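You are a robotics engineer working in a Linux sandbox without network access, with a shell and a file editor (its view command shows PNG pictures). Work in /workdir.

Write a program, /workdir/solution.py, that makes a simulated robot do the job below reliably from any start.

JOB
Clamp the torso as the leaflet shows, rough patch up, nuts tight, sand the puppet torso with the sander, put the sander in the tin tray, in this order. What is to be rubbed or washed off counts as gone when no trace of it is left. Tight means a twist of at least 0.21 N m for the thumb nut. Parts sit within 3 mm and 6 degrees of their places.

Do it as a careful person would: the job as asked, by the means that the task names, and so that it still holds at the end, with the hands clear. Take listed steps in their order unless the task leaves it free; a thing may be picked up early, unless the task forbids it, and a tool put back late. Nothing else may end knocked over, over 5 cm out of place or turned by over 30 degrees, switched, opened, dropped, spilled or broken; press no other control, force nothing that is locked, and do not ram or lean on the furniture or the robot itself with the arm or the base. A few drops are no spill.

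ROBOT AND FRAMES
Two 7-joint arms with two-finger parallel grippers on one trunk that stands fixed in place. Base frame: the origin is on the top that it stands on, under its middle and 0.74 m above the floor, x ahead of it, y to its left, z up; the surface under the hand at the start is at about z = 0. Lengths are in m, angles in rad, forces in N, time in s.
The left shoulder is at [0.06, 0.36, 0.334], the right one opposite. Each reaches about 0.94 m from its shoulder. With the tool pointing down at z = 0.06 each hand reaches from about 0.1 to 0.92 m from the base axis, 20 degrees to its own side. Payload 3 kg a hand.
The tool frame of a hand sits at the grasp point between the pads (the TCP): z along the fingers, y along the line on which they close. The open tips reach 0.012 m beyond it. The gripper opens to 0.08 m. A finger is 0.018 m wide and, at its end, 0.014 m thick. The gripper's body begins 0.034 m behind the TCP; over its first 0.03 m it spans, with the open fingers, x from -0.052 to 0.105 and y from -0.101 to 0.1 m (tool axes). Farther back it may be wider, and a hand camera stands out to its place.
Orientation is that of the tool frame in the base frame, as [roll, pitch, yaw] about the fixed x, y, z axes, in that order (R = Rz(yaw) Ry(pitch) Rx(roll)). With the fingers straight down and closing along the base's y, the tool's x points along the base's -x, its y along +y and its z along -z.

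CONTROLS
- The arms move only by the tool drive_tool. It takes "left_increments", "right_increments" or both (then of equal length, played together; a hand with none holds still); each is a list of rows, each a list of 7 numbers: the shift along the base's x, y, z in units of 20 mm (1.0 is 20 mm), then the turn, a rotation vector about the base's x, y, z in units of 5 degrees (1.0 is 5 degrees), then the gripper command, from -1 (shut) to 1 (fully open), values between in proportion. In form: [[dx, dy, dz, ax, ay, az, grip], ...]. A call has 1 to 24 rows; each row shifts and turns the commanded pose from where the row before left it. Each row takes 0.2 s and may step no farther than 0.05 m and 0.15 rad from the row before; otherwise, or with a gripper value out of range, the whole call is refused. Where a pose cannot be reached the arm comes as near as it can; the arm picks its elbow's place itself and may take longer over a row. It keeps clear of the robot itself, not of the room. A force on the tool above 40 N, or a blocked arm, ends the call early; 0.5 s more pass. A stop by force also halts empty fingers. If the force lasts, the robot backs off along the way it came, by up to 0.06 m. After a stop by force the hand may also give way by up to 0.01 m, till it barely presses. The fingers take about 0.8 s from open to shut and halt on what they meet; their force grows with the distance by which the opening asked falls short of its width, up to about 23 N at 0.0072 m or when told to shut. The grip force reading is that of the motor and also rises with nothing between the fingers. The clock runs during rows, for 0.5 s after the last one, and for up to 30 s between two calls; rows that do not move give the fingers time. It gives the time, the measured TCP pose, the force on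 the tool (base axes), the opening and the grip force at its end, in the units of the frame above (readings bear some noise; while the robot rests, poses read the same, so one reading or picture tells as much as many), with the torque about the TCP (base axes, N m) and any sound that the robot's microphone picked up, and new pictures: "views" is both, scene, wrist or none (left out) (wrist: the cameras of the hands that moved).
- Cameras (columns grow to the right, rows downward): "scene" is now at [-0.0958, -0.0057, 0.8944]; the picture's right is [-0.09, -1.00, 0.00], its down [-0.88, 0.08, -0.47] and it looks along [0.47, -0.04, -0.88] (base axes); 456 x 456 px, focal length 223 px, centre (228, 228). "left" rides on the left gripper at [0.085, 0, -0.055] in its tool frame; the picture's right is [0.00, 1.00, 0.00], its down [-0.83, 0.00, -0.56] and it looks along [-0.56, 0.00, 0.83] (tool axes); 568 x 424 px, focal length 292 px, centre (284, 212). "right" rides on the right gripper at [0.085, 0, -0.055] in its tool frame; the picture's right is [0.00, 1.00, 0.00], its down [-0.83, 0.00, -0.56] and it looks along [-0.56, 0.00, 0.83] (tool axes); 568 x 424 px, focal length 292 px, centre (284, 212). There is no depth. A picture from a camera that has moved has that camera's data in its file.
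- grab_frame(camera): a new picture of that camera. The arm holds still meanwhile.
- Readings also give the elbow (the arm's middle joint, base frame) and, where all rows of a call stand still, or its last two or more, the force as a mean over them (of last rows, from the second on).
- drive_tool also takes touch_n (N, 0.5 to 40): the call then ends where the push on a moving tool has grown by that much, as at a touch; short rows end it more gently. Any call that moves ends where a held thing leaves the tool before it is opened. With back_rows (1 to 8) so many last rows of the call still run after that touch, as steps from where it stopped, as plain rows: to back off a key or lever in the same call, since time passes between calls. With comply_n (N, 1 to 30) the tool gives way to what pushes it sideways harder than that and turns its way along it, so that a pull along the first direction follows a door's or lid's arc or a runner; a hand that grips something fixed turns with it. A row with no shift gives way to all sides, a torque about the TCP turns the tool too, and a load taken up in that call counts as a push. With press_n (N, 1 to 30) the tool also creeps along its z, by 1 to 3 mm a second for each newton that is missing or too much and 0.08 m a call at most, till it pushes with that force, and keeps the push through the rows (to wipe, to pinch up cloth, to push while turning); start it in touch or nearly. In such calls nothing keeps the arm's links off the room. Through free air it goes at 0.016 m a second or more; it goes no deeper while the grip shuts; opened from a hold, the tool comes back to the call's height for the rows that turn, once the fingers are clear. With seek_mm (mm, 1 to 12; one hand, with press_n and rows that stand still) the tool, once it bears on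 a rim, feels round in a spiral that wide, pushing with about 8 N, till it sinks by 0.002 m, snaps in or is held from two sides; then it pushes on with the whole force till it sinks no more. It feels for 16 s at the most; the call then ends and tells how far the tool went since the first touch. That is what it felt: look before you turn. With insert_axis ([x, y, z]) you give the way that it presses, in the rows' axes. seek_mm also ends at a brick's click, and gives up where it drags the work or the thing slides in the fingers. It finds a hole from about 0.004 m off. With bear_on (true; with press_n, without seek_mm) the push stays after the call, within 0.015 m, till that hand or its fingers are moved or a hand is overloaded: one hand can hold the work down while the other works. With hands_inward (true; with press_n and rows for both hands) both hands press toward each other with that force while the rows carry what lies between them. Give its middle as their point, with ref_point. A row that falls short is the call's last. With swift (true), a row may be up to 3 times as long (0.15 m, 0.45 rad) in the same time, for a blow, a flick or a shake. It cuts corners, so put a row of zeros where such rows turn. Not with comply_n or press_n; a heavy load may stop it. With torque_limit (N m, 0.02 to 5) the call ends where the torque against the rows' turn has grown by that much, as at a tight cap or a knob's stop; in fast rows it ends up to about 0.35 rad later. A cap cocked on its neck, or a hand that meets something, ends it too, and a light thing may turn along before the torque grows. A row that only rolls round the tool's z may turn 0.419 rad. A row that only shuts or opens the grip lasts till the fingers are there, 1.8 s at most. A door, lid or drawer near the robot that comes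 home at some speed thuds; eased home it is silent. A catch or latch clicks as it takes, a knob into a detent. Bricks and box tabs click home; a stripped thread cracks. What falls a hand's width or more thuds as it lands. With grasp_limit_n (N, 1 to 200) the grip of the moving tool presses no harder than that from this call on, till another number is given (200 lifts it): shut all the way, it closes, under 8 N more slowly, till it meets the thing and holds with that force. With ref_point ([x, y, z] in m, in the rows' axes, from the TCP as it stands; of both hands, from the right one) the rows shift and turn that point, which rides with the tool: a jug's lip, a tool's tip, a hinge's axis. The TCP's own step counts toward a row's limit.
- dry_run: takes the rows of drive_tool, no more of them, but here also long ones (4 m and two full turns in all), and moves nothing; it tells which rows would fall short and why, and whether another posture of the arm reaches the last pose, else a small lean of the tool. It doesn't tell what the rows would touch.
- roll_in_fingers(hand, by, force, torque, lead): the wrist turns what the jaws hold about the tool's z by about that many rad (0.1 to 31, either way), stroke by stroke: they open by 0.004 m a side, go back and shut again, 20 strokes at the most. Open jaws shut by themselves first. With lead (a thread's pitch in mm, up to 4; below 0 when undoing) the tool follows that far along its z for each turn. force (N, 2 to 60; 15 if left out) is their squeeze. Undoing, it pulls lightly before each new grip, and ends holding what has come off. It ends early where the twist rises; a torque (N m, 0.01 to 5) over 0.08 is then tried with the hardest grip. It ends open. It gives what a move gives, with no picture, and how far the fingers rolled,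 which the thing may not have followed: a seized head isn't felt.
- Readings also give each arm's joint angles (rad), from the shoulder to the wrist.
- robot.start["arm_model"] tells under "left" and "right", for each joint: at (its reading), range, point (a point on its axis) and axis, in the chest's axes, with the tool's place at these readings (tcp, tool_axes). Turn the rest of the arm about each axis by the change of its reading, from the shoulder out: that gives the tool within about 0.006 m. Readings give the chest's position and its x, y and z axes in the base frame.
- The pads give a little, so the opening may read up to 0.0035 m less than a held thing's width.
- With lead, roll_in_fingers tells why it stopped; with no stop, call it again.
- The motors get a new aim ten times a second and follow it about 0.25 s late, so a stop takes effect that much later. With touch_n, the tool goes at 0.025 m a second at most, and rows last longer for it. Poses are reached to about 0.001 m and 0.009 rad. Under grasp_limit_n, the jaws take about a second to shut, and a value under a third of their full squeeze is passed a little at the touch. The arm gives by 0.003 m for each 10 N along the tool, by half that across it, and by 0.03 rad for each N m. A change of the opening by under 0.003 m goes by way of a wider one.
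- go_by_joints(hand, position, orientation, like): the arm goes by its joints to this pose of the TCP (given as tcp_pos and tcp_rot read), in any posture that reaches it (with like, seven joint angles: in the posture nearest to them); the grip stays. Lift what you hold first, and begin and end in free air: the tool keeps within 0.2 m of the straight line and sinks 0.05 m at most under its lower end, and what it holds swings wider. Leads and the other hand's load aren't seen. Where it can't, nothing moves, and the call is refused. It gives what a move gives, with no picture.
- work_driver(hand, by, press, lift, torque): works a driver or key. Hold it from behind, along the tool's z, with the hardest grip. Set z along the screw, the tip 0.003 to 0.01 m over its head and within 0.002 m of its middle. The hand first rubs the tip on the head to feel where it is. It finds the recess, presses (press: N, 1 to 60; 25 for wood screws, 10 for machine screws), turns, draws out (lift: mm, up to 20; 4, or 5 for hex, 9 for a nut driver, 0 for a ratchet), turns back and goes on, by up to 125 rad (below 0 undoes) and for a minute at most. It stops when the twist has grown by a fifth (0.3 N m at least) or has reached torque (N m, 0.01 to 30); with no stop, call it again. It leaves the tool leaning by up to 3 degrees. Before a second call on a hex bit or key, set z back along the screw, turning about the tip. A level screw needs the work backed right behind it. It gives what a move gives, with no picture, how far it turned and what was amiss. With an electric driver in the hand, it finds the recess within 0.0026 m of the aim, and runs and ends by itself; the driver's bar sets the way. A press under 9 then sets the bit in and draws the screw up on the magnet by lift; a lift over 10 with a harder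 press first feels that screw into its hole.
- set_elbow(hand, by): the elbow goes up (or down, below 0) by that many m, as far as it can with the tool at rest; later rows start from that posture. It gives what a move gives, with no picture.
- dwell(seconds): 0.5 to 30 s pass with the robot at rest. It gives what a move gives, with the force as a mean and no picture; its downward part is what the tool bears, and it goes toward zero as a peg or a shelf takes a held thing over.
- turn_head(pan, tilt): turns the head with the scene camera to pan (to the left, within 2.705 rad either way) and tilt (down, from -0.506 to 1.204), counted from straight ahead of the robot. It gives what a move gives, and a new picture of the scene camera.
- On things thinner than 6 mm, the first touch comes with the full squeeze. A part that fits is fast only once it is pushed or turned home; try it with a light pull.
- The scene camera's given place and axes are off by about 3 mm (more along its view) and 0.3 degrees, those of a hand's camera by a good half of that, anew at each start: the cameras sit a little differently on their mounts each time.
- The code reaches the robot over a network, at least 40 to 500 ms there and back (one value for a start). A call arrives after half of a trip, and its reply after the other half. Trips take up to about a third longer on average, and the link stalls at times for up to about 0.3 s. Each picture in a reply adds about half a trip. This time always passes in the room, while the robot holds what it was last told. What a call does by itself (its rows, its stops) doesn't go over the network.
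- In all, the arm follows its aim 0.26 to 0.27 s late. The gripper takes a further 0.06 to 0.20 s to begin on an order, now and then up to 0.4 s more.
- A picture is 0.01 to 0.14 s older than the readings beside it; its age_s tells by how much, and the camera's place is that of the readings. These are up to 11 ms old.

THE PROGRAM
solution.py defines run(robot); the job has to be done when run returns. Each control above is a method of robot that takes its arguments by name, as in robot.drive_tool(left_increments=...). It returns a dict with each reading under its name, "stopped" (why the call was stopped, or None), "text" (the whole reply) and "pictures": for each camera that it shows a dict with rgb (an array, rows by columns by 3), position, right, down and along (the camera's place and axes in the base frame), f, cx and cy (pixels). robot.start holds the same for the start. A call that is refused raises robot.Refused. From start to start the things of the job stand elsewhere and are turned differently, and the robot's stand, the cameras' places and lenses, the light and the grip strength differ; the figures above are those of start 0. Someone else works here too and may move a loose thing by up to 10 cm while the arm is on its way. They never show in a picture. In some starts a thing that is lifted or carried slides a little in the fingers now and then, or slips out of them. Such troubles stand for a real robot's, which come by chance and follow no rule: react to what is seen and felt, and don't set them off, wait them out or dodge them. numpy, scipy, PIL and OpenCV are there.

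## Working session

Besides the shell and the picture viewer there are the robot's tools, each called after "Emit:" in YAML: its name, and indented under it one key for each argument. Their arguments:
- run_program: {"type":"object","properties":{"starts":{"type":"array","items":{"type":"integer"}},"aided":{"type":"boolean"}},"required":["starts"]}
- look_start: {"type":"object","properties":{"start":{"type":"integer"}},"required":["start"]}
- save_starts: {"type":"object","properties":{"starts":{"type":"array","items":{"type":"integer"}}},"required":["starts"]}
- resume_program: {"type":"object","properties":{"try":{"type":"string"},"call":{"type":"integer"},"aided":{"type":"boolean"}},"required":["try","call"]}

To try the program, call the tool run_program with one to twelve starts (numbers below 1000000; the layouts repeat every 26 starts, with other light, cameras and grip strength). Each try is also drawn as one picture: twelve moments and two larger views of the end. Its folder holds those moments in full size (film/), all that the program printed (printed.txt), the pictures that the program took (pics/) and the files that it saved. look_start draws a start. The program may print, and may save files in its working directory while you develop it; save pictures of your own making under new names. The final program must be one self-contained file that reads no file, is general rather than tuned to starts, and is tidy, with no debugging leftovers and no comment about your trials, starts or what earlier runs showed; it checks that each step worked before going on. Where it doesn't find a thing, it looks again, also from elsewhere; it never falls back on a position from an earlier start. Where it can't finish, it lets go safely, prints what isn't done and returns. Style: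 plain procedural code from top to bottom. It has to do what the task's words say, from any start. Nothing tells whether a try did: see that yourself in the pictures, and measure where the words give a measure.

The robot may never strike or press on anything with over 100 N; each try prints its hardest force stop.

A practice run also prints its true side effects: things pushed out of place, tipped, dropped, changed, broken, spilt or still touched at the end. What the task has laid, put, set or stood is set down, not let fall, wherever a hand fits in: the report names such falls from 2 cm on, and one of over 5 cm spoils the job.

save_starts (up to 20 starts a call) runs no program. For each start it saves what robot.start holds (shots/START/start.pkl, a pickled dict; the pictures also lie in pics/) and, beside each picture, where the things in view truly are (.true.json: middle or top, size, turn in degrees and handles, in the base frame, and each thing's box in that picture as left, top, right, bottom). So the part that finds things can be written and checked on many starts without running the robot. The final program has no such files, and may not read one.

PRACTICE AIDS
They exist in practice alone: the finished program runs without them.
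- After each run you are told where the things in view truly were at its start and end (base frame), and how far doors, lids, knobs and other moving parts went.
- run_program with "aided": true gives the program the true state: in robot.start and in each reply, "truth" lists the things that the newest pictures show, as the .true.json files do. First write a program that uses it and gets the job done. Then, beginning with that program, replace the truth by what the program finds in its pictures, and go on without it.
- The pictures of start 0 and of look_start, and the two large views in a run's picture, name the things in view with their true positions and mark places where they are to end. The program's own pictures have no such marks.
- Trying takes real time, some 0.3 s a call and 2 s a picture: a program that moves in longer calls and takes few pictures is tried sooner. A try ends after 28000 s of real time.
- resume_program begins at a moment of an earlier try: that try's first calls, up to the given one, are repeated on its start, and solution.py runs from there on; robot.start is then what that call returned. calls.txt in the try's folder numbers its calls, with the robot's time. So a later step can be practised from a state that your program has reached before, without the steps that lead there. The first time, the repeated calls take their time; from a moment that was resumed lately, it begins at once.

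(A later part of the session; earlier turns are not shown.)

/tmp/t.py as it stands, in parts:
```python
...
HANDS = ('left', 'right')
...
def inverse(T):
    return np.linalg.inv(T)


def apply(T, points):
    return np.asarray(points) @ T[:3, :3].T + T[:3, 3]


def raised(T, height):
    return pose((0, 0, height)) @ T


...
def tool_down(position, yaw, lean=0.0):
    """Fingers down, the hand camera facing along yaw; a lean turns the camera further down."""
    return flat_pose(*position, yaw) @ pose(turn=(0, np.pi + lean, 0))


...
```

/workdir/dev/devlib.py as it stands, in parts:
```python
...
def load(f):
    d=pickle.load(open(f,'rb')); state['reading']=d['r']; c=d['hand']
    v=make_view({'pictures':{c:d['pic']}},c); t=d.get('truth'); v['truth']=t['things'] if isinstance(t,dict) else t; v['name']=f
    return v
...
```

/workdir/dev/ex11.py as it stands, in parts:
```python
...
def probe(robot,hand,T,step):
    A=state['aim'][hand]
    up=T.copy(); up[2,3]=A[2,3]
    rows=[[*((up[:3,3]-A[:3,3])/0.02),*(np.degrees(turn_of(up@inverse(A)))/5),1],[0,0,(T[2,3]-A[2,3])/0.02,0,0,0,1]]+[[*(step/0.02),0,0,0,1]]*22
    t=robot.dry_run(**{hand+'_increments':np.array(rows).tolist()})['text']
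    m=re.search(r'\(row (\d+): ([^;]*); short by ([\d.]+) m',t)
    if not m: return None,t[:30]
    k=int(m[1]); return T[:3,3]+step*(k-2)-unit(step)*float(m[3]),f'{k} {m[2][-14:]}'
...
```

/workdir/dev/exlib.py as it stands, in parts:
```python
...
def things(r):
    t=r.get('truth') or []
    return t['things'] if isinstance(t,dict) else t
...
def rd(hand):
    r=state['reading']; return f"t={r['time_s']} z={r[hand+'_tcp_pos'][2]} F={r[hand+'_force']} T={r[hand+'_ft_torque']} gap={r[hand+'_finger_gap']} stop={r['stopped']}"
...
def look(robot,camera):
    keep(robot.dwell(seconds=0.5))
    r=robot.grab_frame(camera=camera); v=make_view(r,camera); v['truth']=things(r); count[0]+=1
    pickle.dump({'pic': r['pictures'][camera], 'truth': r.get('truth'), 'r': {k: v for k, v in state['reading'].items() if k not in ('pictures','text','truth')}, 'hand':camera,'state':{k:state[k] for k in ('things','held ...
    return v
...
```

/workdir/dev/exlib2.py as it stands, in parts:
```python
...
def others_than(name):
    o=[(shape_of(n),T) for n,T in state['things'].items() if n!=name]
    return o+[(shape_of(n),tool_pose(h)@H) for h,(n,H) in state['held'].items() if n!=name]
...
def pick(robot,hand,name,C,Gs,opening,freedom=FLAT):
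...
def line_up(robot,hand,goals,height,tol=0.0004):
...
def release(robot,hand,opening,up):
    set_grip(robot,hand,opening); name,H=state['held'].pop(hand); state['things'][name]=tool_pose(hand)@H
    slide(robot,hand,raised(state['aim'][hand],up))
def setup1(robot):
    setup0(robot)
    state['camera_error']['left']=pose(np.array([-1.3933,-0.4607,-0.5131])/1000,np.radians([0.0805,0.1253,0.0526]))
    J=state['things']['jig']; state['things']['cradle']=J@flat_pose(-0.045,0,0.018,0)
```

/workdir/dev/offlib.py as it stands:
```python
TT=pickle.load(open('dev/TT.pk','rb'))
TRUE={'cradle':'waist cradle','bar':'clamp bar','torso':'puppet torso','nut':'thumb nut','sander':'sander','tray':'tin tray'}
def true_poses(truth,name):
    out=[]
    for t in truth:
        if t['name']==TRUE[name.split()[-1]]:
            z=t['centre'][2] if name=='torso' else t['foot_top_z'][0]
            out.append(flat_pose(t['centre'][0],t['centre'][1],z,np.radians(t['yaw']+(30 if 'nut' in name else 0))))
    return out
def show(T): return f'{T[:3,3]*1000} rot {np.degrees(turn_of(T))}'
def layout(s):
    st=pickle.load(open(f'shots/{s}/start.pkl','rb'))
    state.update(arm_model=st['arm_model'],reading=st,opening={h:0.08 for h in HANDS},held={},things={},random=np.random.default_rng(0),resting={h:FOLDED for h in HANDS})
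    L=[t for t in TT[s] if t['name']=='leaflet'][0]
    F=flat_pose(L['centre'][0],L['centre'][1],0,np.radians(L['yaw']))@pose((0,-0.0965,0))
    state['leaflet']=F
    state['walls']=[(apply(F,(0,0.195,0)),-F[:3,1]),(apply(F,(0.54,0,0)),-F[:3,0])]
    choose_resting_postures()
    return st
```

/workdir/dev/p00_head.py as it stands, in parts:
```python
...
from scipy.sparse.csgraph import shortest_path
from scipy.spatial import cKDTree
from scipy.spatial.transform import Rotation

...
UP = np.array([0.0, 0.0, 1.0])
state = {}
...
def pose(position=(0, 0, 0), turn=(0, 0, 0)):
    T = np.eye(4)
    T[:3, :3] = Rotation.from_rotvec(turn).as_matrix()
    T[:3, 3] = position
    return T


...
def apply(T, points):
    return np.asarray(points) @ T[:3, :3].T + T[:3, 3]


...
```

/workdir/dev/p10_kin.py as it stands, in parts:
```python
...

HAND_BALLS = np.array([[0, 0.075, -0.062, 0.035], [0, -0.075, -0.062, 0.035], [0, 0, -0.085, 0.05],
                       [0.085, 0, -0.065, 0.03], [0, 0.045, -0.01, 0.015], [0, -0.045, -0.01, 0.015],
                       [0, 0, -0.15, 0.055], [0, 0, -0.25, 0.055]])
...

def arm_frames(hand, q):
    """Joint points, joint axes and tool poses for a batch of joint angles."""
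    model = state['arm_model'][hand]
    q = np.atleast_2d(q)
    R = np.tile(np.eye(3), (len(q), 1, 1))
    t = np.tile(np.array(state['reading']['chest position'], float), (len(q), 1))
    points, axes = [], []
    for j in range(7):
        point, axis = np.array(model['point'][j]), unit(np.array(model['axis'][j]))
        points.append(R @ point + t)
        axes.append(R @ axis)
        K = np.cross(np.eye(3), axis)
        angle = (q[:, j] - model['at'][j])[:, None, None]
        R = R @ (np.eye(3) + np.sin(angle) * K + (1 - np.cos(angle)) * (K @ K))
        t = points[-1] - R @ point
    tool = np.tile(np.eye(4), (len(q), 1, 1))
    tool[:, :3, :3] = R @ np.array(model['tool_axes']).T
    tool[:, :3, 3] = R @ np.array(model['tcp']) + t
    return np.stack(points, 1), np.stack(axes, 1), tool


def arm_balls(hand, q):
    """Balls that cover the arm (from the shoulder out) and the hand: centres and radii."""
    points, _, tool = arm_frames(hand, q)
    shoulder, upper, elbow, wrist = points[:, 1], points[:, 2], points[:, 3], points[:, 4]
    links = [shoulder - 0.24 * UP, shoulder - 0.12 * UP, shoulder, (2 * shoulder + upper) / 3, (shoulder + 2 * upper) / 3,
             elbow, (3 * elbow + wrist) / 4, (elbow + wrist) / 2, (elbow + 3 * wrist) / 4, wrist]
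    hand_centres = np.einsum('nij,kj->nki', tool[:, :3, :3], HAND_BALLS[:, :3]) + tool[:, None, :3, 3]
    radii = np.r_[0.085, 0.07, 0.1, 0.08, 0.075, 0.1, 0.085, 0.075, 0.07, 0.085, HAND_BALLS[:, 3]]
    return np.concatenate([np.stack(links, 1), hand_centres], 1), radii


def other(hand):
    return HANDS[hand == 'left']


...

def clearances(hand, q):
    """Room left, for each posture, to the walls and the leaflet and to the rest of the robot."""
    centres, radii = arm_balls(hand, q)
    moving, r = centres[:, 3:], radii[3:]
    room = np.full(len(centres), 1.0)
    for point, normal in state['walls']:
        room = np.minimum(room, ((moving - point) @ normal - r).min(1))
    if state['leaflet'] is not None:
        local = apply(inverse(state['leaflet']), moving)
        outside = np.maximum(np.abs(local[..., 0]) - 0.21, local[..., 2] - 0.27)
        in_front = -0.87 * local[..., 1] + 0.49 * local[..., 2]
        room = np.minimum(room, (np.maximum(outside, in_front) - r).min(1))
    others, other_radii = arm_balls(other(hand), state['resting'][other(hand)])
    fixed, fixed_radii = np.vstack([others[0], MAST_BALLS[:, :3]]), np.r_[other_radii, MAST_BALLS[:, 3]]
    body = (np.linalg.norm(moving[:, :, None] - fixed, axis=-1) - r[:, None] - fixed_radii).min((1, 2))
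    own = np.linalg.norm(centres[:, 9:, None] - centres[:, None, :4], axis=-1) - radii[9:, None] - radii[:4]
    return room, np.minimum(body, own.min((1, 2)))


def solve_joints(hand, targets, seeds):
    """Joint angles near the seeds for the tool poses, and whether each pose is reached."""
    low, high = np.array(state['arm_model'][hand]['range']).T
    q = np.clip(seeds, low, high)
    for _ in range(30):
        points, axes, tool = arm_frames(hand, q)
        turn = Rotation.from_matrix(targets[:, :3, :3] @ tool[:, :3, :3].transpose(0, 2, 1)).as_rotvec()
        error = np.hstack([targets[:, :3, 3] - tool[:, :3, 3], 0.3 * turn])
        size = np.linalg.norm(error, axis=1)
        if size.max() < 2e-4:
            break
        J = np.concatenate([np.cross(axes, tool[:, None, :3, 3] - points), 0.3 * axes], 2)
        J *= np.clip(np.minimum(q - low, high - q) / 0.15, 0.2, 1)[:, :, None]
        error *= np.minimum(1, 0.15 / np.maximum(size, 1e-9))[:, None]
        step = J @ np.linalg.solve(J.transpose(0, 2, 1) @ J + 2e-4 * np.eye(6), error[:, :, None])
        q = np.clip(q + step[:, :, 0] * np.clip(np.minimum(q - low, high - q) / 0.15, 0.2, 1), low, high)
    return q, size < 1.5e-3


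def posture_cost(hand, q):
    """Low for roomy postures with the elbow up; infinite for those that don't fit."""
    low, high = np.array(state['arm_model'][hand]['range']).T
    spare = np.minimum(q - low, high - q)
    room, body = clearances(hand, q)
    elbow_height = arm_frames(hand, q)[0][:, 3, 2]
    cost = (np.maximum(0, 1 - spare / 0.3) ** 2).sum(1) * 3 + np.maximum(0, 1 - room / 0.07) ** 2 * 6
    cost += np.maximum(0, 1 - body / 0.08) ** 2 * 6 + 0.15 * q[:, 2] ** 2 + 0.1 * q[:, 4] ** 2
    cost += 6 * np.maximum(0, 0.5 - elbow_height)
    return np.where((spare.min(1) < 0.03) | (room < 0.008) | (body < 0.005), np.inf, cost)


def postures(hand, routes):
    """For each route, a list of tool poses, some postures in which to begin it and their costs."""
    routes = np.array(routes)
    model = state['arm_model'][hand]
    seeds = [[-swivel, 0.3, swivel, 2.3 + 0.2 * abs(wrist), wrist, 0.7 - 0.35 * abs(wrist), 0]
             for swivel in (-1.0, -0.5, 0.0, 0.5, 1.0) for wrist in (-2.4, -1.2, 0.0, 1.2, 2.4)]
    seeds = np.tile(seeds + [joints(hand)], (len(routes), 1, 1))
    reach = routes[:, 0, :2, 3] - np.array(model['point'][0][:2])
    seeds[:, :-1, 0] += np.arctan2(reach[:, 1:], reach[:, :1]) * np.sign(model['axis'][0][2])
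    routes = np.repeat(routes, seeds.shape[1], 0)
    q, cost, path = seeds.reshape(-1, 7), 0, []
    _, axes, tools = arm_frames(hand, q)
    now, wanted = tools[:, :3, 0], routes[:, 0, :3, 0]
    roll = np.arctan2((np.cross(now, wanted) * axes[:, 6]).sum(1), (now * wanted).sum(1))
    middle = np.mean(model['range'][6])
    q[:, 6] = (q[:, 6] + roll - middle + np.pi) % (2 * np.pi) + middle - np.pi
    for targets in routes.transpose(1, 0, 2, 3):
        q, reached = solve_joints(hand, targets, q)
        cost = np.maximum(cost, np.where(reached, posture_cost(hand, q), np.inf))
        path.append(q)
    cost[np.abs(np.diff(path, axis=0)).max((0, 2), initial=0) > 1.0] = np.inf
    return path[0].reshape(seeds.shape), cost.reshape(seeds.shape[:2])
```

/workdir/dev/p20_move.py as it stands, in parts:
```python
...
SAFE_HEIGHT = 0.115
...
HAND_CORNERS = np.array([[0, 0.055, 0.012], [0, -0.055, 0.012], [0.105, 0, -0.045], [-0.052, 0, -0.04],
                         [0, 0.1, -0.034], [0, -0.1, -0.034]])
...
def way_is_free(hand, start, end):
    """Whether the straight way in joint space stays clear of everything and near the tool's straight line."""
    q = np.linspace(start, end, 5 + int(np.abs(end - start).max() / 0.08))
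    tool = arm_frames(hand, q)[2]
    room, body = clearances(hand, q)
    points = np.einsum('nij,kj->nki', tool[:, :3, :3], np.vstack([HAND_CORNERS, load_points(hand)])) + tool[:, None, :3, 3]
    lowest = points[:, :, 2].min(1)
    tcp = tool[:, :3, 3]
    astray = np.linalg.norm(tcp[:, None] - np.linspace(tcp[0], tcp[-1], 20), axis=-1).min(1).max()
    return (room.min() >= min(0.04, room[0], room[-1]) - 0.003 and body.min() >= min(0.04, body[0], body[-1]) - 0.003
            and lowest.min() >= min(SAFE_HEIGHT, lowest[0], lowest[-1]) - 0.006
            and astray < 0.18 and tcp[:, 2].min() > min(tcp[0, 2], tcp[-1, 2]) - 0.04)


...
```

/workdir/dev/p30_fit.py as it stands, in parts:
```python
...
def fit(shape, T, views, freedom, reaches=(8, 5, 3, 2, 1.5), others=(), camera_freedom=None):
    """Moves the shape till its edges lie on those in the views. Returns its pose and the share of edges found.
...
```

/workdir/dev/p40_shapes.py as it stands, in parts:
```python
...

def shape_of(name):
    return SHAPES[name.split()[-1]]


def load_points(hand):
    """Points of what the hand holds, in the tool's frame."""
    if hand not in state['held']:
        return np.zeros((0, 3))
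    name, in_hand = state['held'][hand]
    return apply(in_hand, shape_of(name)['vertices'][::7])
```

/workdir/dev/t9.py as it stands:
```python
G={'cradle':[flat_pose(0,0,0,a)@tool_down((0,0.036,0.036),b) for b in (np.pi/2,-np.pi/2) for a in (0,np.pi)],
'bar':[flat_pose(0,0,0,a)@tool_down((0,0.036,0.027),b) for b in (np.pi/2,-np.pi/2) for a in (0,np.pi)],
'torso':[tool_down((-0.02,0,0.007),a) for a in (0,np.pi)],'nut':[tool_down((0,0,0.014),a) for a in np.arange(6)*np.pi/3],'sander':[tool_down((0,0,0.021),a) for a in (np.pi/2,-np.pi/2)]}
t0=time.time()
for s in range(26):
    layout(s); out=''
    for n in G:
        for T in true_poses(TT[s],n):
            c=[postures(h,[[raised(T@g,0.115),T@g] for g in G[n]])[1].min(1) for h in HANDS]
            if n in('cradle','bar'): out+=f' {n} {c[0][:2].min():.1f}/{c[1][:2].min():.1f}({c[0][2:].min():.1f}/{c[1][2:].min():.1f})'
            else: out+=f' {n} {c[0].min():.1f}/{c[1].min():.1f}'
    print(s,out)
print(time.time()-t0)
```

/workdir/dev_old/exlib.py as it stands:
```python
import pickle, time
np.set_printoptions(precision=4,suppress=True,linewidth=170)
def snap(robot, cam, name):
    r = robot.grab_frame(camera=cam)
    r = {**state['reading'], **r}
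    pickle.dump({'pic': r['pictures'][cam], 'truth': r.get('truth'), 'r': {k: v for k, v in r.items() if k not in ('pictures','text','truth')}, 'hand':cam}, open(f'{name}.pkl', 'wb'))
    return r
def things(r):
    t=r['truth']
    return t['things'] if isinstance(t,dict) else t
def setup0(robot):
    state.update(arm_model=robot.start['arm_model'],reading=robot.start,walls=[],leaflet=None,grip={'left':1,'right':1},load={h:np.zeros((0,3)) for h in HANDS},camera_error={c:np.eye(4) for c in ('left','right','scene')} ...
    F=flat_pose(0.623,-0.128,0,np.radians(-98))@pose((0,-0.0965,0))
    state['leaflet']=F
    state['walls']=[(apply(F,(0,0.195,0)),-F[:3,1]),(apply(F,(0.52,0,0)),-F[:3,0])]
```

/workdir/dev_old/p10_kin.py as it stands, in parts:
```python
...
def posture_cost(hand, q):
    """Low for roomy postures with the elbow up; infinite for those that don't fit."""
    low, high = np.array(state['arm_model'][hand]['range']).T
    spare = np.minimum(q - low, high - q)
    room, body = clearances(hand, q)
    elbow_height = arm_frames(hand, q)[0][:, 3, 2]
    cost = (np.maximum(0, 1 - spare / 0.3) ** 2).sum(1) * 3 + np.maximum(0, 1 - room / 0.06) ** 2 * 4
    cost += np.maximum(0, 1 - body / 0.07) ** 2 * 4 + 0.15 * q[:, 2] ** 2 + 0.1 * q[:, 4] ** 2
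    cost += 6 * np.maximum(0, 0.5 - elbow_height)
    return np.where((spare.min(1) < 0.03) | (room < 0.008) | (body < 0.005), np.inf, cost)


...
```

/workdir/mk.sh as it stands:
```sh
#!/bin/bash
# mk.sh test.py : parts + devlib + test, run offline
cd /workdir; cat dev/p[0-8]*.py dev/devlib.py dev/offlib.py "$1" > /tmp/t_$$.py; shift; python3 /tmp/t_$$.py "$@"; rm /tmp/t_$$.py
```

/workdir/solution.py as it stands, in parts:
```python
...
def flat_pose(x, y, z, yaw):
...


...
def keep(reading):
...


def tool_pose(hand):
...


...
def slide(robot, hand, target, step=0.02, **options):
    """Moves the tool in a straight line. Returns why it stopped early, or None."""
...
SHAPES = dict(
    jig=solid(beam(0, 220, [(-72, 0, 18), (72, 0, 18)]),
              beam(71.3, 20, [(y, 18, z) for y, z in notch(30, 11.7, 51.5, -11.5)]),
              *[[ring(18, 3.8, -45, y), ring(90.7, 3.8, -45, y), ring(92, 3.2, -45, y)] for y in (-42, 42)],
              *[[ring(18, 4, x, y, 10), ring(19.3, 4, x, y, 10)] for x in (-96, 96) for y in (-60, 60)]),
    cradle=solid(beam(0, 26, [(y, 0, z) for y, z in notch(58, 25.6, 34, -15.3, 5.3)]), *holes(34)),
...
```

```bash
cd /workdir
python3 - <<'E'
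s=open('dev/p10_kin.py').read()
a=s.index('HAND_BALLS ='); b=s.index('def arm_frames')
s=s[:a]+'''HAND_BALLS = np.array([[0, y, z, 0.024] for y in (-0.08, -0.04, 0, 0.04, 0.08) for z in (-0.054, -0.09)]
                      + [[-0.035, 0, -0.058, 0.019], [0.087, 0, -0.064, 0.023], [0, 0.04, -0.005, 0.017], [0, -0.04, -0.005, 0.017],
                         [0, 0, -0.14, 0.055], [0, 0, -0.2, 0.05], [0, 0, -0.26, 0.052]])
MAST_BALLS = np.vstack([[0, 0, 0.025, 0.052], [0.048, 0, 0.088, 0.028],
                        np.linspace([0, 0, 0.1, 0.036], [-0.13, 0, 0.9, 0.05], 24)])


'''+s[b:]
a=s.index('def arm_balls'); b=s.index('def other(')
s=s[:a]+'''def arm_balls(hand, q):
    """Balls that cover the arm's foot (6), its links (8) and its hand: centres and radii."""
    points, axes, tool = arm_frames(hand, q)
    shoulder, upper, elbow, wrist = points[:, 1], points[:, 2], points[:, 3], points[:, 4]
    foot = [shoulder - drop * UP for drop in (0.29, 0.25, 0.21, 0.1)] + [shoulder + side * axes[:, 1] for side in (-0.06, 0.06)]
    links = [(2 * shoulder + upper) / 3, (shoulder + 2 * upper) / 3, upper,
             *[elbow + part * (wrist - elbow) for part in (0, 0.25, 0.5, 0.75, 1)]]
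    hand_centres = np.einsum('nij,kj->nki', tool[:, :3, :3], HAND_BALLS[:, :3]) + tool[:, None, :3, 3]
    radii = np.r_[0.105, 0.105, 0.105, 0.085, 0.09, 0.09, 0.08, 0.075, 0.075, 0.1, 0.085, 0.075, 0.07, 0.085, HAND_BALLS[:, 3]]
    return np.concatenate([np.stack(foot + links, 1), hand_centres], 1), radii


'''+s[b:]
s=s.replace("moving, r = centres[:, 3:], radii[3:]","moving, r = centres[:, 6:], radii[6:]")
a=s.index('    body = (np.linalg'); b=s.index('def solve_joints')
s=s[:a]+'''    body = (cdist(moving.reshape(-1, 3), fixed) - fixed_radii).min(1).reshape(len(moving), -1) - r
    own = np.linalg.norm(centres[:, 13:, None] - centres[:, None, :7], axis=-1) - radii[13:, None] - radii[:7]
    return room, np.minimum(body.min(1), own.min((1, 2)))


'''+s[b:]
s=s.replace('''    for _ in range(30):
        points, axes, tool = arm_frames(hand, q)''','''    for round_ in range(30):
        points, axes, tool = arm_frames(hand, q)''')
s=s.replace('''        if size.max() < 2e-4:
            break
''','''        if size.max() < 2e-4 and round_ > 15:
            break
''')
s=s.replace('''        step = J @ np.linalg.solve(J.transpose(0, 2, 1) @ J + 2e-4 * np.eye(6), error[:, :, None])
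        q = np.clip(q + step[:, :, 0] * np.clip(np.minimum(q - low, high - q) / 0.15, 0.2, 1), low, high)
''','''        away = (0.5 * (np.maximum(0, low + 0.35 - q) - np.maximum(0, q + 0.35 - high)) * (round_ < 15))[:, :, None]
        across = J.transpose(0, 2, 1)
        step = away + J @ np.linalg.solve(across @ J + 2e-4 * np.eye(6), error[:, :, None] - across @ away)
        q = np.clip(q + step[:, :, 0], low, high)
''')
s=s.replace('''        J *= np.clip(np.minimum(q - low, high - q) / 0.15, 0.2, 1)[:, :, None]
''','')
s=s.replace("np.maximum(0, 1 - body / 0.08) ** 2 * 6","np.maximum(0, 1 - body / 0.05) ** 2 * 6").replace("(room < 0.008) | (body < 0.005)","(room < 0.012) | (body < 0.002)").replace("room / 0.07","room / 0.06")
open('dev/p10_kin.py','w').write(s)
s=open('dev/p00_head.py').read()
s=s.replace("from scipy.spatial import cKDTree\n","from scipy.spatial.distance import cdist\n")
open('dev/p00_head.py','w').write(s)
E
cat > dev/t12.py <<'E'
layout(0); state['walls']=[]; state['leaflet']=None
L=[]
for hand,T,why,q,qo in pickle.load(open('runs/018_start0/probe.pk','rb')):
    if 'shoulder' in why: continue
    state['resting'][other(hand)]=qo
    q,ok=solve_joints(hand,T[None],q[None]); L.append(clearances(hand,q)[1][0]*1000)
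print(np.round(L).astype(int))
E
./mk.sh dev/t12.py; ./mk.sh dev/t9.py
```

```text
[ -2 -25 -25   0  13  -8  -3   9 -17  -5  11 -22   2 -16 -21  -9 -20 -18   2   6   3   0   0   6  -3   0 -20   3  -8 -21 -26 -15  -7   3   6   5  -3  -2  -7  -6 -15  -7
 -34 -12  -4  -1   0  -5  -4  -4  -3 -13 -12  -3 -37 -18 -24 -38 -18 -42 -23 -26 -35 -20 -22 -17 -14 -28 -15 -32 -20 -20 -18 -18 -12 -18 -41 -10 -35 -14 -22 -24 -14 -19
 -21 -23 -39 -34]
0  cradle 1.1/0.0(1.1/0.0) bar 1.3/inf(0.7/inf) torso 0.3/0.4 nut 0.7/0.0 nut inf/inf sander 0.1/inf
1  cradle 4.5/inf(2.6/inf) bar 0.2/2.0(0.0/2.2) torso inf/0.4 nut 1.7/inf nut inf/inf sander inf/inf
2  cradle 1.2/inf(1.3/inf) bar 0.4/inf(0.4/inf) torso 8.1/0.8 nut 2.7/inf nut 0.0/0.4 sander inf/inf
3  cradle 4.3/0.4(4.0/0.0) bar inf/inf(inf/inf) torso inf/0.4 nut 0.7/inf nut 0.2/inf sander 1.9/5.2
4  cradle 1.1/inf(0.0/inf) bar 3.9/inf(3.9/inf) torso 9.9/1.9 nut 0.3/1.8 nut inf/inf sander inf/inf
5  cradle 2.3/4.4(2.3/4.5) bar 0.9/inf(0.4/inf) torso inf/0.4 nut 0.5/0.5 nut inf/0.9 sander 3.7/inf
6  cradle 2.1/0.0(2.1/0.0) bar 2.2/inf(2.2/inf) torso 0.0/0.1 nut 0.0/0.0 nut 0.0/3.2 sander 0.0/0.9
7  cradle 0.1/5.0(0.0/4.9) bar inf/inf(inf/inf) torso inf/3.5 nut 1.6/inf nut 3.6/8.4 sander 0.3/0.3
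8  cradle 0.0/0.0(0.0/0.0) bar inf/inf(3.3/inf) torso 0.0/0.2 nut 0.0/0.9 nut inf/inf sander inf/inf
9  cradle 0.0/0.0(0.0/0.0) bar 0.1/inf(0.1/inf) torso 0.0/0.6 nut 0.5/3.3 nut inf/inf sander 4.0/3.7
10  cradle 2.2/0.0(2.2/0.0) bar 4.9/inf(2.5/inf) torso 0.0/inf nut 0.0/4.1 nut 0.6/0.0 sander 1.2/1.2
11  cradle 2.6/0.0(2.0/0.0) bar 0.0/0.7(0.0/0.7) torso 0.0/1.0 nut 1.9/inf nut 0.0/3.3 sander inf/inf
12  cradle 0.2/0.0(0.6/0.0) bar 0.3/0.9(0.1/0.9) torso inf/inf nut inf/3.2 nut inf/inf sander inf/inf
13  cradle 0.0/0.0(0.5/0.0) bar 0.7/9.4(0.5/inf) torso 0.0/0.3 nut 0.0/1.2 nut inf/inf sander inf/2.2
14  cradle inf/1.2(inf/1.4) bar 0.7/9.2(inf/inf) torso 0.0/0.8 nut inf/inf nut inf/inf sander 0.0/inf
15  cradle 6.1/0.1(6.1/0.0) bar inf/inf(3.5/inf) torso 0.0/inf nut 0.0/0.3 nut 0.0/2.5 sander 3.6/3.4
16  cradle 0.0/0.0(0.0/0.0) bar 0.0/2.2(0.0/3.3) torso 0.0/0.0 nut 0.3/3.2 nut inf/inf sander inf/inf
17  cradle inf/inf(0.6/0.5) bar 0.4/1.2(0.2/2.3) torso inf/1.1 nut inf/0.0 nut 0.1/inf sander 0.3/0.0
18  cradle 0.0/0.0(0.0/0.0) bar 0.0/inf(0.5/inf) torso 0.0/1.0 nut 0.7/3.3 nut 0.3/inf sander inf/inf
19  cradle 1.0/0.4(1.0/0.0) bar inf/inf(inf/inf) torso inf/0.3 nut 0.2/inf nut 0.3/inf sander 0.0/inf
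20  cradle 3.7/3.4(0.7/0.0) bar 0.3/0.6(0.1/0.6) torso inf/1.5 nut inf/4.1 nut 0.8/3.2 sander 0.4/inf
21  cradle 1.0/0.0(1.8/0.0) bar inf/inf(inf/inf) torso 0.8/0.4 nut 0.2/1.2 nut 0.0/inf sander 0.0/inf
22  cradle 3.8/0.0(inf/0.0) bar 0.0/0.5(0.0/0.5) torso 0.5/inf nut 2.2/inf nut 0.0/inf sander 0.0/1.8
23  cradle 4.2/1.8(4.2/0.0) bar 1.9/7.6(0.1/7.4) torso inf/inf nut 0.2/1.3 nut inf/4.3 sander 3.8/6.3
24  cradle 0.3/inf(0.9/7.7) bar 0.8/0.0(0.8/0.9) torso inf/inf nut 0.1/3.0 nut 0.3/0.1 sander inf/inf
25  cradle 2.3/inf(2.3/inf) bar inf/1.1(inf/1.1) torso inf/inf nut 0.1/4.2 nut inf/inf sander 0.2/0.3
31.100402116775513
```

```bash
cd /workdir && cat > dev/p50_grasp.py <<'E'


# ---------------------------------------------------------------- grasps

def grasps(width, spots, headings, skews=(0,), leans=(0,), penalty=0.0):
    """Ways to hold a part: the tool's pose in the part's frame, the opening to come with and how unwelcome it is."""
    return [(tool_down(np.array(spot) / 1000, np.radians(heading + skew), np.radians(lean)),
             min(0.08, (width + 20 * np.sin(np.radians(abs(skew)))) / np.cos(np.radians(skew)) / 1000 + 0.018),
             penalty + abs(skew) / 20 + abs(lean) / 40)
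            for spot in spots for heading in headings for skew in skews for lean in leans]


def end_grasps(height):
    """The shallow hold near one end lets the palm pass over the studs; best with the camera over the other end."""
    return [grasp for side in (1, -1) for way, penalty in ((90, 0), (-90, 1.5))
            for grasp in grasps(26, [(0, 36 * side, height)], [way * side], penalty=penalty)]


LEANS = (-30, -15, 0, 15)
WORKING_GRASPS = dict(
    cradle=end_grasps(36), bar=end_grasps(27), torso=grasps(58, [(-20, 0, 7)], (0, 180)),
    nut=grasps(30, [(0, 0, 14)], range(0, 360, 60)),
    sander=grasps(42, [(0, 0, 21)], (90, -90)))
FETCHING_GRASPS = dict(
    cradle=grasps(26, [(0, y, 22) for y in (-44, 0, 44)], (90, -90), (-35, 0, 35), LEANS),
    bar=grasps(26, [(0, y, 18) for y in (-44, 0, 44)], (90, -90), (-35, 0, 35), LEANS),
    torso=grasps(58, [(-20, 0, 5)], (0, 180), (-15, 0, 15), LEANS),
    nut=grasps(30, [(0, 0, 15)], range(0, 360, 60), leans=LEANS),
    sander=grasps(42, [(0, y, 20) for y in (-18, 0, 18)], (90, -90), (-30, 0, 30), LEANS)
    + grasps(70, [(0, 0, 20)], (0, 180), leans=LEANS, penalty=1))
BODY_POINTS = np.array([(x, y, -34) for x in (-20, 20) for y in range(-100, 101, 10)]
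                       + [(x, y, -41) for x in (-52, -36) for y in (-17, 0, 17)]
                       + [(x, y, -47) for x in (70, 88, 105) for y in (-15, 0, 15)]) / 1000


def room_around(points, names):
    """How far the points stay from the named things, for each row of points."""
    room = np.full(len(points), 1.0)
    for name in names:
        local = apply(inverse(state['things'][name]), points)[:, :, None]
        boxes = shape_of(name)['boxes']
        room = np.minimum(room, np.maximum(boxes[:, 0] - local, local - boxes[:, 1]).max(3).min((1, 2)))
    return room


def crowding(name, tool, opening):
    """A cost for how near the hand comes to the table and to other things when it takes the named one."""
    fingers = [(x, side * (opening / 2 + y), z) for x in (-0.01, 0.01) for side in (1, -1)
               for y, z in ((0, 0.012), (0.015, 0.012), (0.022, -0.013))]
    body, fingers = apply(tool, BODY_POINTS)[None], apply(tool, fingers)[None]
    rest = [other_name for other_name in state['things'] if other_name != name]
    room = min(room_around(body, state['things'])[0], body[0, :, 2].min() - 0.005)
    return np.inf if room < 0.003 else 3 * max(0, 1 - room / 0.01) ** 2 + 3 * max(0, 1 - room_around(fingers, rest)[0] / 0.006)


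def rate_grasps(hand, name, place, choices):
    """The routes down to each of the grasps on a part lying at the place, and their costs apart from the arm's."""
    routes = [[raised(place @ grasp, SAFE_HEIGHT), place @ grasp] for grasp, _, _ in choices]
    return routes, np.array([penalty + crowding(name, place @ grasp, opening) for grasp, opening, penalty in choices])
E
cat > dev/t13.py <<'E'
import sys
t0=time.time()
for s in [int(a) for a in sys.argv[1:]] or range(26):
    layout(s); out=''
    for n in TRUE:
        for i,T in enumerate(true_poses(TT[s],n)): state['things'][f'{i} {n}']=T
    for name,T in state['things'].items():
        n=name.split()[-1]
        if n=='tray': continue
        def best(G):
            r=[]
            for h in HANDS:
                R,p=rate_grasps(h,name,T,G); r.append(postures(h,R)[1].min(1)+p)
            return r
        c=best(WORKING_GRASPS[n]); m=min(c[0].min(),c[1].min())
        if m>3.5:
            f=best(FETCHING_GRASPS[n]); out+=f' {n} {m:.1f}->{f[0].min():.1f}/{f[1].min():.1f}'
    print(s,out)
print(time.time()-t0)
E
./mk.sh dev/t13.py
```

```text
0  nut inf->inf/inf
1  cradle 4.1->2.7/5.1 nut inf->4.6/inf sander inf->8.1/3.1
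2  sander inf->1.5/1.4
3  bar inf->4.1/inf
4  bar 3.9->1.6/inf nut inf->2.2/inf sander inf->2.0/1.6
5  sander 3.7->0.4/3.1
6 
7  bar inf->8.4/3.1 nut 3.6->0.5/7.9
8  bar 4.8->0.8/7.4 nut inf->inf/2.1 sander inf->1.4/2.1
9  nut inf->2.8/inf sander 3.7->1.5/1.2
10  bar 4.0->0.4/6.7
11  sander inf->1.5/1.4
12  torso inf->inf/2.4 nut inf->1.6/inf sander inf->1.2/1.1
13  nut inf->2.8/inf
14  nut inf->6.1/inf nut inf->2.2/inf
15  bar 5.0->0.4/inf
16  nut inf->2.2/inf sander inf->2.6/1.2
17 
18  sander inf->1.5/7.5
19  bar inf->3.9/inf
20  nut 4.1->1.7/0.9
21  bar inf->3.6/inf
22 
23  torso inf->inf/4.7 nut 4.3->2.0/1.0 sander 3.8->0.4/4.4
24  torso inf->inf/inf sander inf->2.1/inf
25  torso inf->inf/1.3 nut inf->4.0/inf
101.17840552330017
```

```bash
cd /workdir && cat > dev/t14.py <<'E'
for s,n,near in ((0,'nut',(0.197,-0.289)),(24,'torso',(0,0)),(14,'nut',(0,-0.2))):
    layout(s)
    for k in TRUE:
        for i,T in enumerate(true_poses(TT[s],k)): state['things'][f'{i} {k}']=T
    name=min([k for k in state['things'] if n in k],key=lambda k:np.linalg.norm(state['things'][k][:2,3]-near)); T=state['things'][name]
    h='left' if n=='nut' else 'right'; low,high=np.array(state['arm_model'][h]['range']).T
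    R,p=rate_grasps(h,name,T,FETCHING_GRASPS[n]); print(s,show(T),state['resting'])
    rows=[]
    for r,pp in zip(R,p):
        out=''; tot=9
        for P in r:
            q=postures(h,[[P]])[0][0]; ok=np.linalg.norm(arm_frames(h,q)[2][:,:3,3]-P[:3,3],axis=1)<0.002
            sp=np.minimum(q-low,high-q); room,body=clearances(h,q)
            sc=np.where(ok,np.minimum(np.minimum(room,body),sp.min(1)/5),-9); i=sc.argmax(); tot=min(tot,sc[i])
            c,rad=arm_balls(h,q[i]); o,orad=arm_balls(other(h),state['resting'][other(h)]); D=cdist(c[0,6:],np.vstack([o[0],MAST_BALLS[:,:3]]))-rad[6:,None]-np.r_[orad,MAST_BALLS[:,3]]
            a,b=np.unravel_index(D.argmin(),D.shape)
            out+=f' | spare {sp[i].min():.2f}@{sp[i].argmin()+1} room {room[i]:.3f} body {body[i]:.3f} {a+6},{b}'
        rows.append((tot,f'{pp:.1f}'+out))
    for t,o in sorted(rows)[::-1][:5]: print(o)
E
./mk.sh dev/t14.py
```

```text
0 [ 197. -289.    0.] rot [ 0.  0. 41.] {'left': array([-0.6 , -0.3 ,  0.  ,  1.35,  0.  ,  2.09,  0.  ]), 'right': array([-0.3286, -0.3   ,  0.    ,  1.35  ,  0.    ,  2.09  ,  0.    ])}
inf | spare 0.97@2 room 0.249 body 0.031 27,2 | spare 0.90@2 room 0.192 body 0.029 24,1
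inf | spare 1.00@2 room 0.255 body 0.020 28,5 | spare 0.87@2 room 0.210 body 0.012 24,1
inf | spare 0.94@2 room 0.210 body 0.009 26,2 | spare 0.61@2 room 0.162 body 0.009 22,0
1.7 | spare 0.81@2 room 0.214 body 0.008 26,2 | spare 0.70@2 room 0.181 body -0.003 22,1
1.7 | spare 0.83@7 room 0.214 body 0.008 27,2 | spare 0.80@2 room 0.214 body -0.009 25,1
24 [ 60. 172.  23.] rot [  -0.   -0. -177.] {'left': array([ 0.6214, -0.3   ,  0.    ,  1.35  ,  0.    ,  2.09  ,  0.    ]), 'right': array([-0.6 , -0.3 ,  0.  ,  1.35,  0.  ,  2.09,  0.  ])}
inf | spare 0.75@4 room 0.163 body 0.017 14,2 | spare 0.51@2 room 0.107 body 0.002 14,1
1.3 | spare 0.76@4 room 0.184 body 0.013 22,2 | spare 0.00@7 room 0.149 body 0.005 22,1
1.3 | spare 0.00@7 room 0.171 body 0.009 22,2 | spare 0.00@7 room 0.148 body 0.001 22,1
0.5 | spare 0.79@1 room 0.196 body 0.002 22,2 | spare 0.00@7 room 0.146 body 0.003 22,1
1.1 | spare 0.73@4 room 0.180 body 0.013 14,2 | spare 0.78@4 room 0.124 body -0.006 14,1
14 [   4. -192.    0.] rot [  0.   0. 170.] {'left': array([-0.6 , -0.3 ,  0.  ,  1.35,  0.  ,  2.09,  0.  ]), 'right': array([-0.0571, -0.3   ,  0.    ,  1.35  ,  0.    ,  2.09  ,  0.    ])}
inf | spare 0.67@6 room 0.281 body 0.020 22,2 | spare 0.42@6 room 0.248 body 0.011 22,0
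0.4 | spare 0.76@4 room 0.272 body 0.002 13,39 | spare 0.56@7 room 0.272 body 0.014 13,36
0.4 | spare 0.44@7 room 0.242 body 0.010 29,5 | spare 0.34@7 room 0.242 body 0.000 14,1
0.6 | spare 0.75@4 room 0.269 body 0.010 29,5 | spare 0.78@6 room 0.269 body 0.000 22,1
0.4 | spare 0.89@4 room 0.219 body -0.007 12,41 | spare 0.93@2 room 0.219 body -0.004 22,1
```

```bash
cd /workdir && python3 - <<'E'
s=open('dev/p10_kin.py').read()
a=s.index('def clearances'); b=s.index('def solve_joints')
s=s[:a]+'''def ball_clearances(hand, centres, radii):
    """Room left by each row of balls: to the walls and the leaflet, and to the mast, the arm's foot and the resting arm."""
    room = np.full(len(centres), 1.0)
    for point, normal in state['walls']:
        room = np.minimum(room, ((centres - point) @ normal - radii).min(1))
    if state['leaflet'] is not None:
        local = apply(inverse(state['leaflet']), centres)
        outside = np.maximum(np.abs(local[..., 0]) - 0.21, local[..., 2] - 0.27)
        in_front = -0.87 * local[..., 1] + 0.49 * local[..., 2]
        room = np.minimum(room, (np.maximum(outside, in_front) - radii).min(1))
    resting, sizes = arm_balls(other(hand), state['resting'][other(hand)])
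    fixed = np.vstack([resting[0], resting[0, :4] * [1, -1, 1], MAST_BALLS[:, :3]])
    body = (cdist(centres.reshape(-1, 3), fixed) - np.r_[sizes, sizes[:4], MAST_BALLS[:, 3]]).min(1)
    return room, (body.reshape(len(centres), -1) - radii).min(1)


def clearances(hand, q):
    """Room left, for each posture, to the walls and the leaflet and to the rest of the robot."""
    centres, radii = arm_balls(hand, q)
    room, body = ball_clearances(hand, centres[:, 6:], radii[6:])
    own = np.linalg.norm(centres[:, 13:, None] - centres[:, None, 4:7], axis=-1) - radii[13:, None] - radii[4:7]
    return room, np.minimum(body, own.min((1, 2)))


def tightness(room, body):
    cost = 6 * np.maximum(0, 1 - room / 0.06) ** 2 + 6 * np.maximum(0, 1 - body / 0.05) ** 2
    return np.where((room < 0.012) | (body < 0.002), np.inf, cost)


'''+s[b:]
a=s.index('def posture_cost'); b=s.index('def postures')
s=s[:a]+'''def posture_cost(hand, q):
    """Low for roomy postures with the elbow up; infinite for those that don't fit."""
    low, high = np.array(state['arm_model'][hand]['range']).T
    spare = np.minimum(q - low, high - q)
    elbow_height = arm_frames(hand, q)[0][:, 3, 2]
    cost = tightness(*clearances(hand, q)) + 3 * (np.maximum(0, 1 - spare / 0.3) ** 2).sum(1)
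    cost += 0.15 * q[:, 2] ** 2 + 0.1 * q[:, 4] ** 2 + 6 * np.maximum(0, 0.5 - elbow_height)
    return np.where(spare.min(1) < 0.03, np.inf, cost)


'''+s[b:]
s=s.replace("    hand_centres = np.einsum('nij,kj->nki', tool[:, :3, :3], HAND_BALLS[:, :3]) + tool[:, None, :3, 3]\n","")
s=s.replace("np.stack(foot + links, 1), hand_centres]","np.stack(foot + links, 1), apply(tool, HAND_BALLS[:, :3])]")
open('dev/p10_kin.py','w').write(s)
s=open('dev/p00_head.py').read()
s=s.replace('''    return np.asarray(points) @ T[:3, :3].T + T[:3, 3]
''','''    """The points moved by a pose, or by each of a stack of poses."""
    return np.asarray(points) @ np.swapaxes(T[..., :3, :3], -1, -2) + (T[:3, 3] if T.ndim == 2 else T[:, None, :3, 3])
''')
open('dev/p00_head.py','w').write(s)
s=open('dev/p20_move.py').read()
s=s.replace('''    points = np.einsum('nij,kj->nki', tool[:, :3, :3], np.vstack([HAND_CORNERS, load_points(hand)])) + tool[:, None, :3, 3]
    lowest = points[:, :, 2].min(1)
''','''    lowest = apply(tool, np.vstack([HAND_CORNERS, load_points(hand)]))[:, :, 2].min(1)
''')
open('dev/p20_move.py','w').write(s)
E
cat > dev/p50_grasp.py <<'E'


# ---------------------------------------------------------------- grasps

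# Width between the fingers (mm), and the places (mm), headings (degrees) and penalties of the holds for working with a part.
# The shallow hold near one end lets the palm pass over the studs.
WORKING_HOLDS = dict(
    cradle=(26, [((0, 36 * end, 36), 90 * end * way, 0.75 * (1 - way)) for end in (1, -1) for way in (1, -1)]),
    bar=(26, [((0, 36 * end, 27), 90 * end * way, 0.75 * (1 - way)) for end in (1, -1) for way in (1, -1)]),
    torso=(58, [((-20, 0, 7), heading, 0) for heading in (0, 180)]),
    nut=(30, [((0, 0, 14), heading, 0) for heading in range(0, 360, 60)]),
    sander=(42, [((0, 0, 21), heading, 0) for heading in (90, -90)]))
# The ranges of the holds for fetching a part out of a tight spot: place (mm), then skew and sideways tilt (degrees).
FETCHING_HOLDS = dict(cradle=((0, -46, 20), (0, 46, 24), 35, 8), bar=((0, -46, 17), (0, 46, 23), 35, 10),
                      torso=((-52, 0, 3), (-20, 0, 7), 18, 14), nut=((0, 0, 14), (0, 0, 18), 30, 0),
                      sander=((0, -22, 18), (0, 22, 26), 30, 10))
BODY_POINTS = np.array([(x, y, -34) for x in (-20, 20) for y in range(-100, 101, 10)]
                       + [(x, y, -41) for x in (-52, -36) for y in (-17, 0, 17)]
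                       + [(x, y, -47) for x in (70, 88, 105) for y in (-15, 0, 15)]) / 1000


def working_grasps(name):
    """The tool's poses in the part's frame, the openings to come with and the penalties."""
    width, holds = WORKING_HOLDS[kind_of(name)]
    tools = np.array([tool_down(np.array(spot) / 1000, np.radians(heading)) for spot, heading, _ in holds])
    return tools, np.full(len(holds), width / 1000 + 0.018), np.array([hold[2] for hold in holds], float)


def fetching_grasps(name, count=900):
    """Like working_grasps, with the hand askew and leaning in all sorts of ways."""
    width, holds = WORKING_HOLDS[kind_of(name)]
    first, last, most_skew, most_tilt = FETCHING_HOLDS[kind_of(name)]
    random = state['random']
    skew, lean, tilt = np.radians(random.uniform([-most_skew, -35, -most_tilt], [most_skew, 25, most_tilt], (count, 3))).T
    heading = np.radians(random.choice([hold[1] for hold in holds], count)) + skew
    spots = random.uniform(first, last, (count, 3)) / 1000
    tools = np.array([pose(spots[i], (0, 0, heading[i])) @ pose(turn=(tilt[i], 0, 0)) @ tool_down((0, 0, 0), 0, lean[i])
                      for i in range(count)])
    openings = np.minimum(0.08, (width + 20 * np.abs(np.sin(skew))) / np.cos(skew) / 1000 + 0.018)
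    return tools, openings, 3 * np.abs(skew) + 1.5 * np.abs(lean) + 7 * np.abs(tilt)


def room_around(points, names):
    """How far each row of points stays from the named things."""
    room = np.full(len(points), 1.0)
    for name in names:
        local = apply(inverse(state['things'][name]), points)
        for low, high in shape_of(name)['boxes']:
            room = np.minimum(room, np.maximum(low - local, local - high).max(2).min(1))
    return room


def crowding(name, tools, openings):
    """A cost for how near the hand comes to the table and to the things on it when it takes the named one."""
    body = apply(tools, BODY_POINTS)
    fingers = np.array([(x, side * y, z, side) for x in (-0.01, 0.01) for side in (1, -1)
                        for y, z in ((0, 0.012), (0.015, 0.012), (0.022, -0.013))])
    fingers = apply(tools, fingers[:, :3] + openings[:, None, None] / 2 * fingers[:, 3:] * [0, 1, 0])
    room = np.minimum(room_around(body, state['things']), body[:, :, 2].min(1) - 0.005)
    beside = np.minimum(room_around(fingers, [key for key in state['things'] if key != name]), fingers[:, :, 2].min(1) + 0.004)
    cost = 3 * np.maximum(0, 1 - room / 0.01) ** 2 + 3 * np.maximum(0, 1 - beside / 0.005) ** 2
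    return np.where(room < 0.003, np.inf, cost)


def rate_grasps(hand, name, grasps):
    """The cost of taking the part by each of the grasps; only the most promising ones are worked out."""
    tools, openings, penalties = grasps
    tools = state['things'][name] @ tools
    penalties = penalties + crowding(name, tools, openings)
    guess = penalties + tightness(*ball_clearances(hand, apply(tools, HAND_BALLS[:, :3]), HAND_BALLS[:, 3]))
    cost = np.full(len(tools), np.inf)
    tried = [i for i in np.argsort(guess + state['random'].uniform(0, 2.5, len(tools)))[:40] if np.isfinite(guess[i])]
    if tried:
        cost[tried] = penalties[tried] + postures(hand, [[raised(T, SAFE_HEIGHT), T] for T in tools[tried]])[1].min(1)
    return cost
E
sed -i 's/^def shape_of(name):/def kind_of(name):\n    return name.split()[-1]\n\n\ndef shape_of(name):/; s/return SHAPES\[name.split()\[-1\]\]/return SHAPES[kind_of(name)]/' dev/p40_shapes.py
cat > dev/t13.py <<'E'
import sys
t0=time.time()
for s in [int(a) for a in sys.argv[1:]] or range(26):
    layout(s); out=''
    for n in TRUE:
        for i,T in enumerate(true_poses(TT[s],n)): state['things'][f'{i} {n}']=T
    for name,T in state['things'].items():
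        n=name.split()[-1]
        if n=='tray': continue
        m=min(rate_grasps(h,name,working_grasps(name)).min() for h in HANDS)
        if m>3.5:
            G=fetching_grasps(name); f=[rate_grasps(h,name,G) for h in HANDS]; out+=f' {n} {m:.1f}->{f[0].min():.1f}/{f[1].min():.1f}'
    print(s,out)
print(time.time()-t0)
E
./mk.sh dev/t13.py
```

```text
0  nut inf->3.6/inf
1  cradle 4.1->2.7/4.1 nut inf->2.3/inf sander inf->inf/3.3
2  nut 6.2->5.2/3.3 sander inf->4.9/3.9
3  bar inf->4.1/inf sander 3.7->3.5/2.9
4  bar 3.9->3.4/5.8 nut inf->7.0/inf sander inf->4.6/3.1
5  sander 3.7->1.6/2.9
6 
7  bar inf->inf/2.2 torso 4.9->9.8/1.6 nut 3.6->2.1/7.0
8  bar 6.2->3.4/4.6 nut inf->inf/2.1 sander inf->inf/3.1
9  nut inf->5.8/inf sander 4.1->5.3/2.9
10  bar 4.7->1.0/4.5
11  sander inf->5.1/4.4
12  torso inf->inf/3.3 nut 3.5->inf/1.7 nut inf->2.5/inf sander inf->5.4/4.6
13  bar 3.8->4.2/2.8 nut inf->2.0/inf
14  nut inf->3.4/inf nut inf->1.9/inf
15  bar 5.0->1.6/5.1 sander 3.9->3.6/2.7
16  nut inf->3.3/inf sander inf->7.4/3.6
17 
18  nut 3.6->3.9/2.1 sander inf->4.2/7.7
19  bar inf->3.9/9.7
20  nut 4.4->inf/1.0 nut 3.6->4.8/1.1
21  bar inf->5.3/9.0
22 
23  torso inf->7.1/5.1 nut 4.6->inf/1.1 sander 3.8->1.1/3.2
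24  torso inf->inf/5.7 sander inf->5.9/12.2
25  torso inf->7.4/2.7 nut inf->2.4/inf
95.54002285003662
```

```bash
cd /workdir && tail -16 runs/016_start0/calls.txt | cut -c1-150; cat > dev/ex12.py <<'E'
def run(robot):
    setup1(robot); hand='left'; J=state['things']['jig']; state['things']['torso']=J@flat_pose(0.0053,0,0.052,0)
    pick(robot,hand,'bar',flat_pose(0.151,-0.12,0,np.radians(132)),[flat_pose(0,0,0,a)@tool_down((0,0.036,0.027),np.pi/2) for a in (0,np.pi)],0.045)
    line_up(robot,hand,[flat_pose(-0.045,0,0.052,a) for a in (0,np.pi)],0.044)
    A=state['aim'][hand]; M=tool_pose(hand)
    print(slide(robot,hand,raised(A,-0.010),0.001,touch_n=3),rd(hand),show(inverse(M)@tool_pose(hand)))
    print(slide(robot,hand,raised(A,-0.037),0.004,touch_n=6),rd(hand),show(inverse(M)@tool_pose(hand)))
    print(slide(robot,hand,raised(A,-0.047),0.001,touch_n=2),rd(hand),show(inverse(M)@tool_pose(hand)))
    release(robot,hand,0.045,0.1)
    v=look(robot,hand); J=state['things']['jig']
    T,s=fit(SHAPES['bar'],state['things']['bar'],[v],FREE,others=others_than('bar')); print('bar in jig',show(inverse(J)@T),s); state['things']['bar']=T
    pick(robot,hand,'nut',flat_pose(0.195,0.037,0,np.radians(-13)),[tool_down((0,0,0.014),a) for a in np.arange(6)*np.pi/3],0.05,(0.01,0.01,0,0,0,0.3))
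    line_up(robot,hand,[flat_pose(-0.045,-0.042,0.078,a) for a in np.arange(6)*np.pi/3],0.018)
    A=state['aim'][hand]; M=tool_pose(hand)
    print(slide(robot,hand,raised(A,-0.012),0.001,touch_n=2),rd(hand),show(inverse(M)@tool_pose(hand)))
    look(robot,hand)
    r=keep(robot.roll_in_fingers(hand=hand,by=12,lead=1.25,torque=0.25)); print(r['text'][:900])
    look(robot,hand)
E
cat dev/p[0-5]*.py dev/exlib.py dev/exlib2.py dev/ex12.py > solution.py
```

```text
61 80.6 s grab_frame
62 82.2 s drive_tool
63 83.8 s drive_tool
64 84.8 s dwell
65 84.9 s grab_frame
66 90.0 s go_by_joints
67 91.9 s go_by_joints
68 95.1 s go_by_joints
69 96.2 s dwell
70 96.2 s grab_frame
71 98.5 s go_by_joints
72 99.6 s dwell
73 99.7 s grab_frame
74 101.4 s go_by_joints
75 102.5 s dwell
76 102.5 s grab_frame
```

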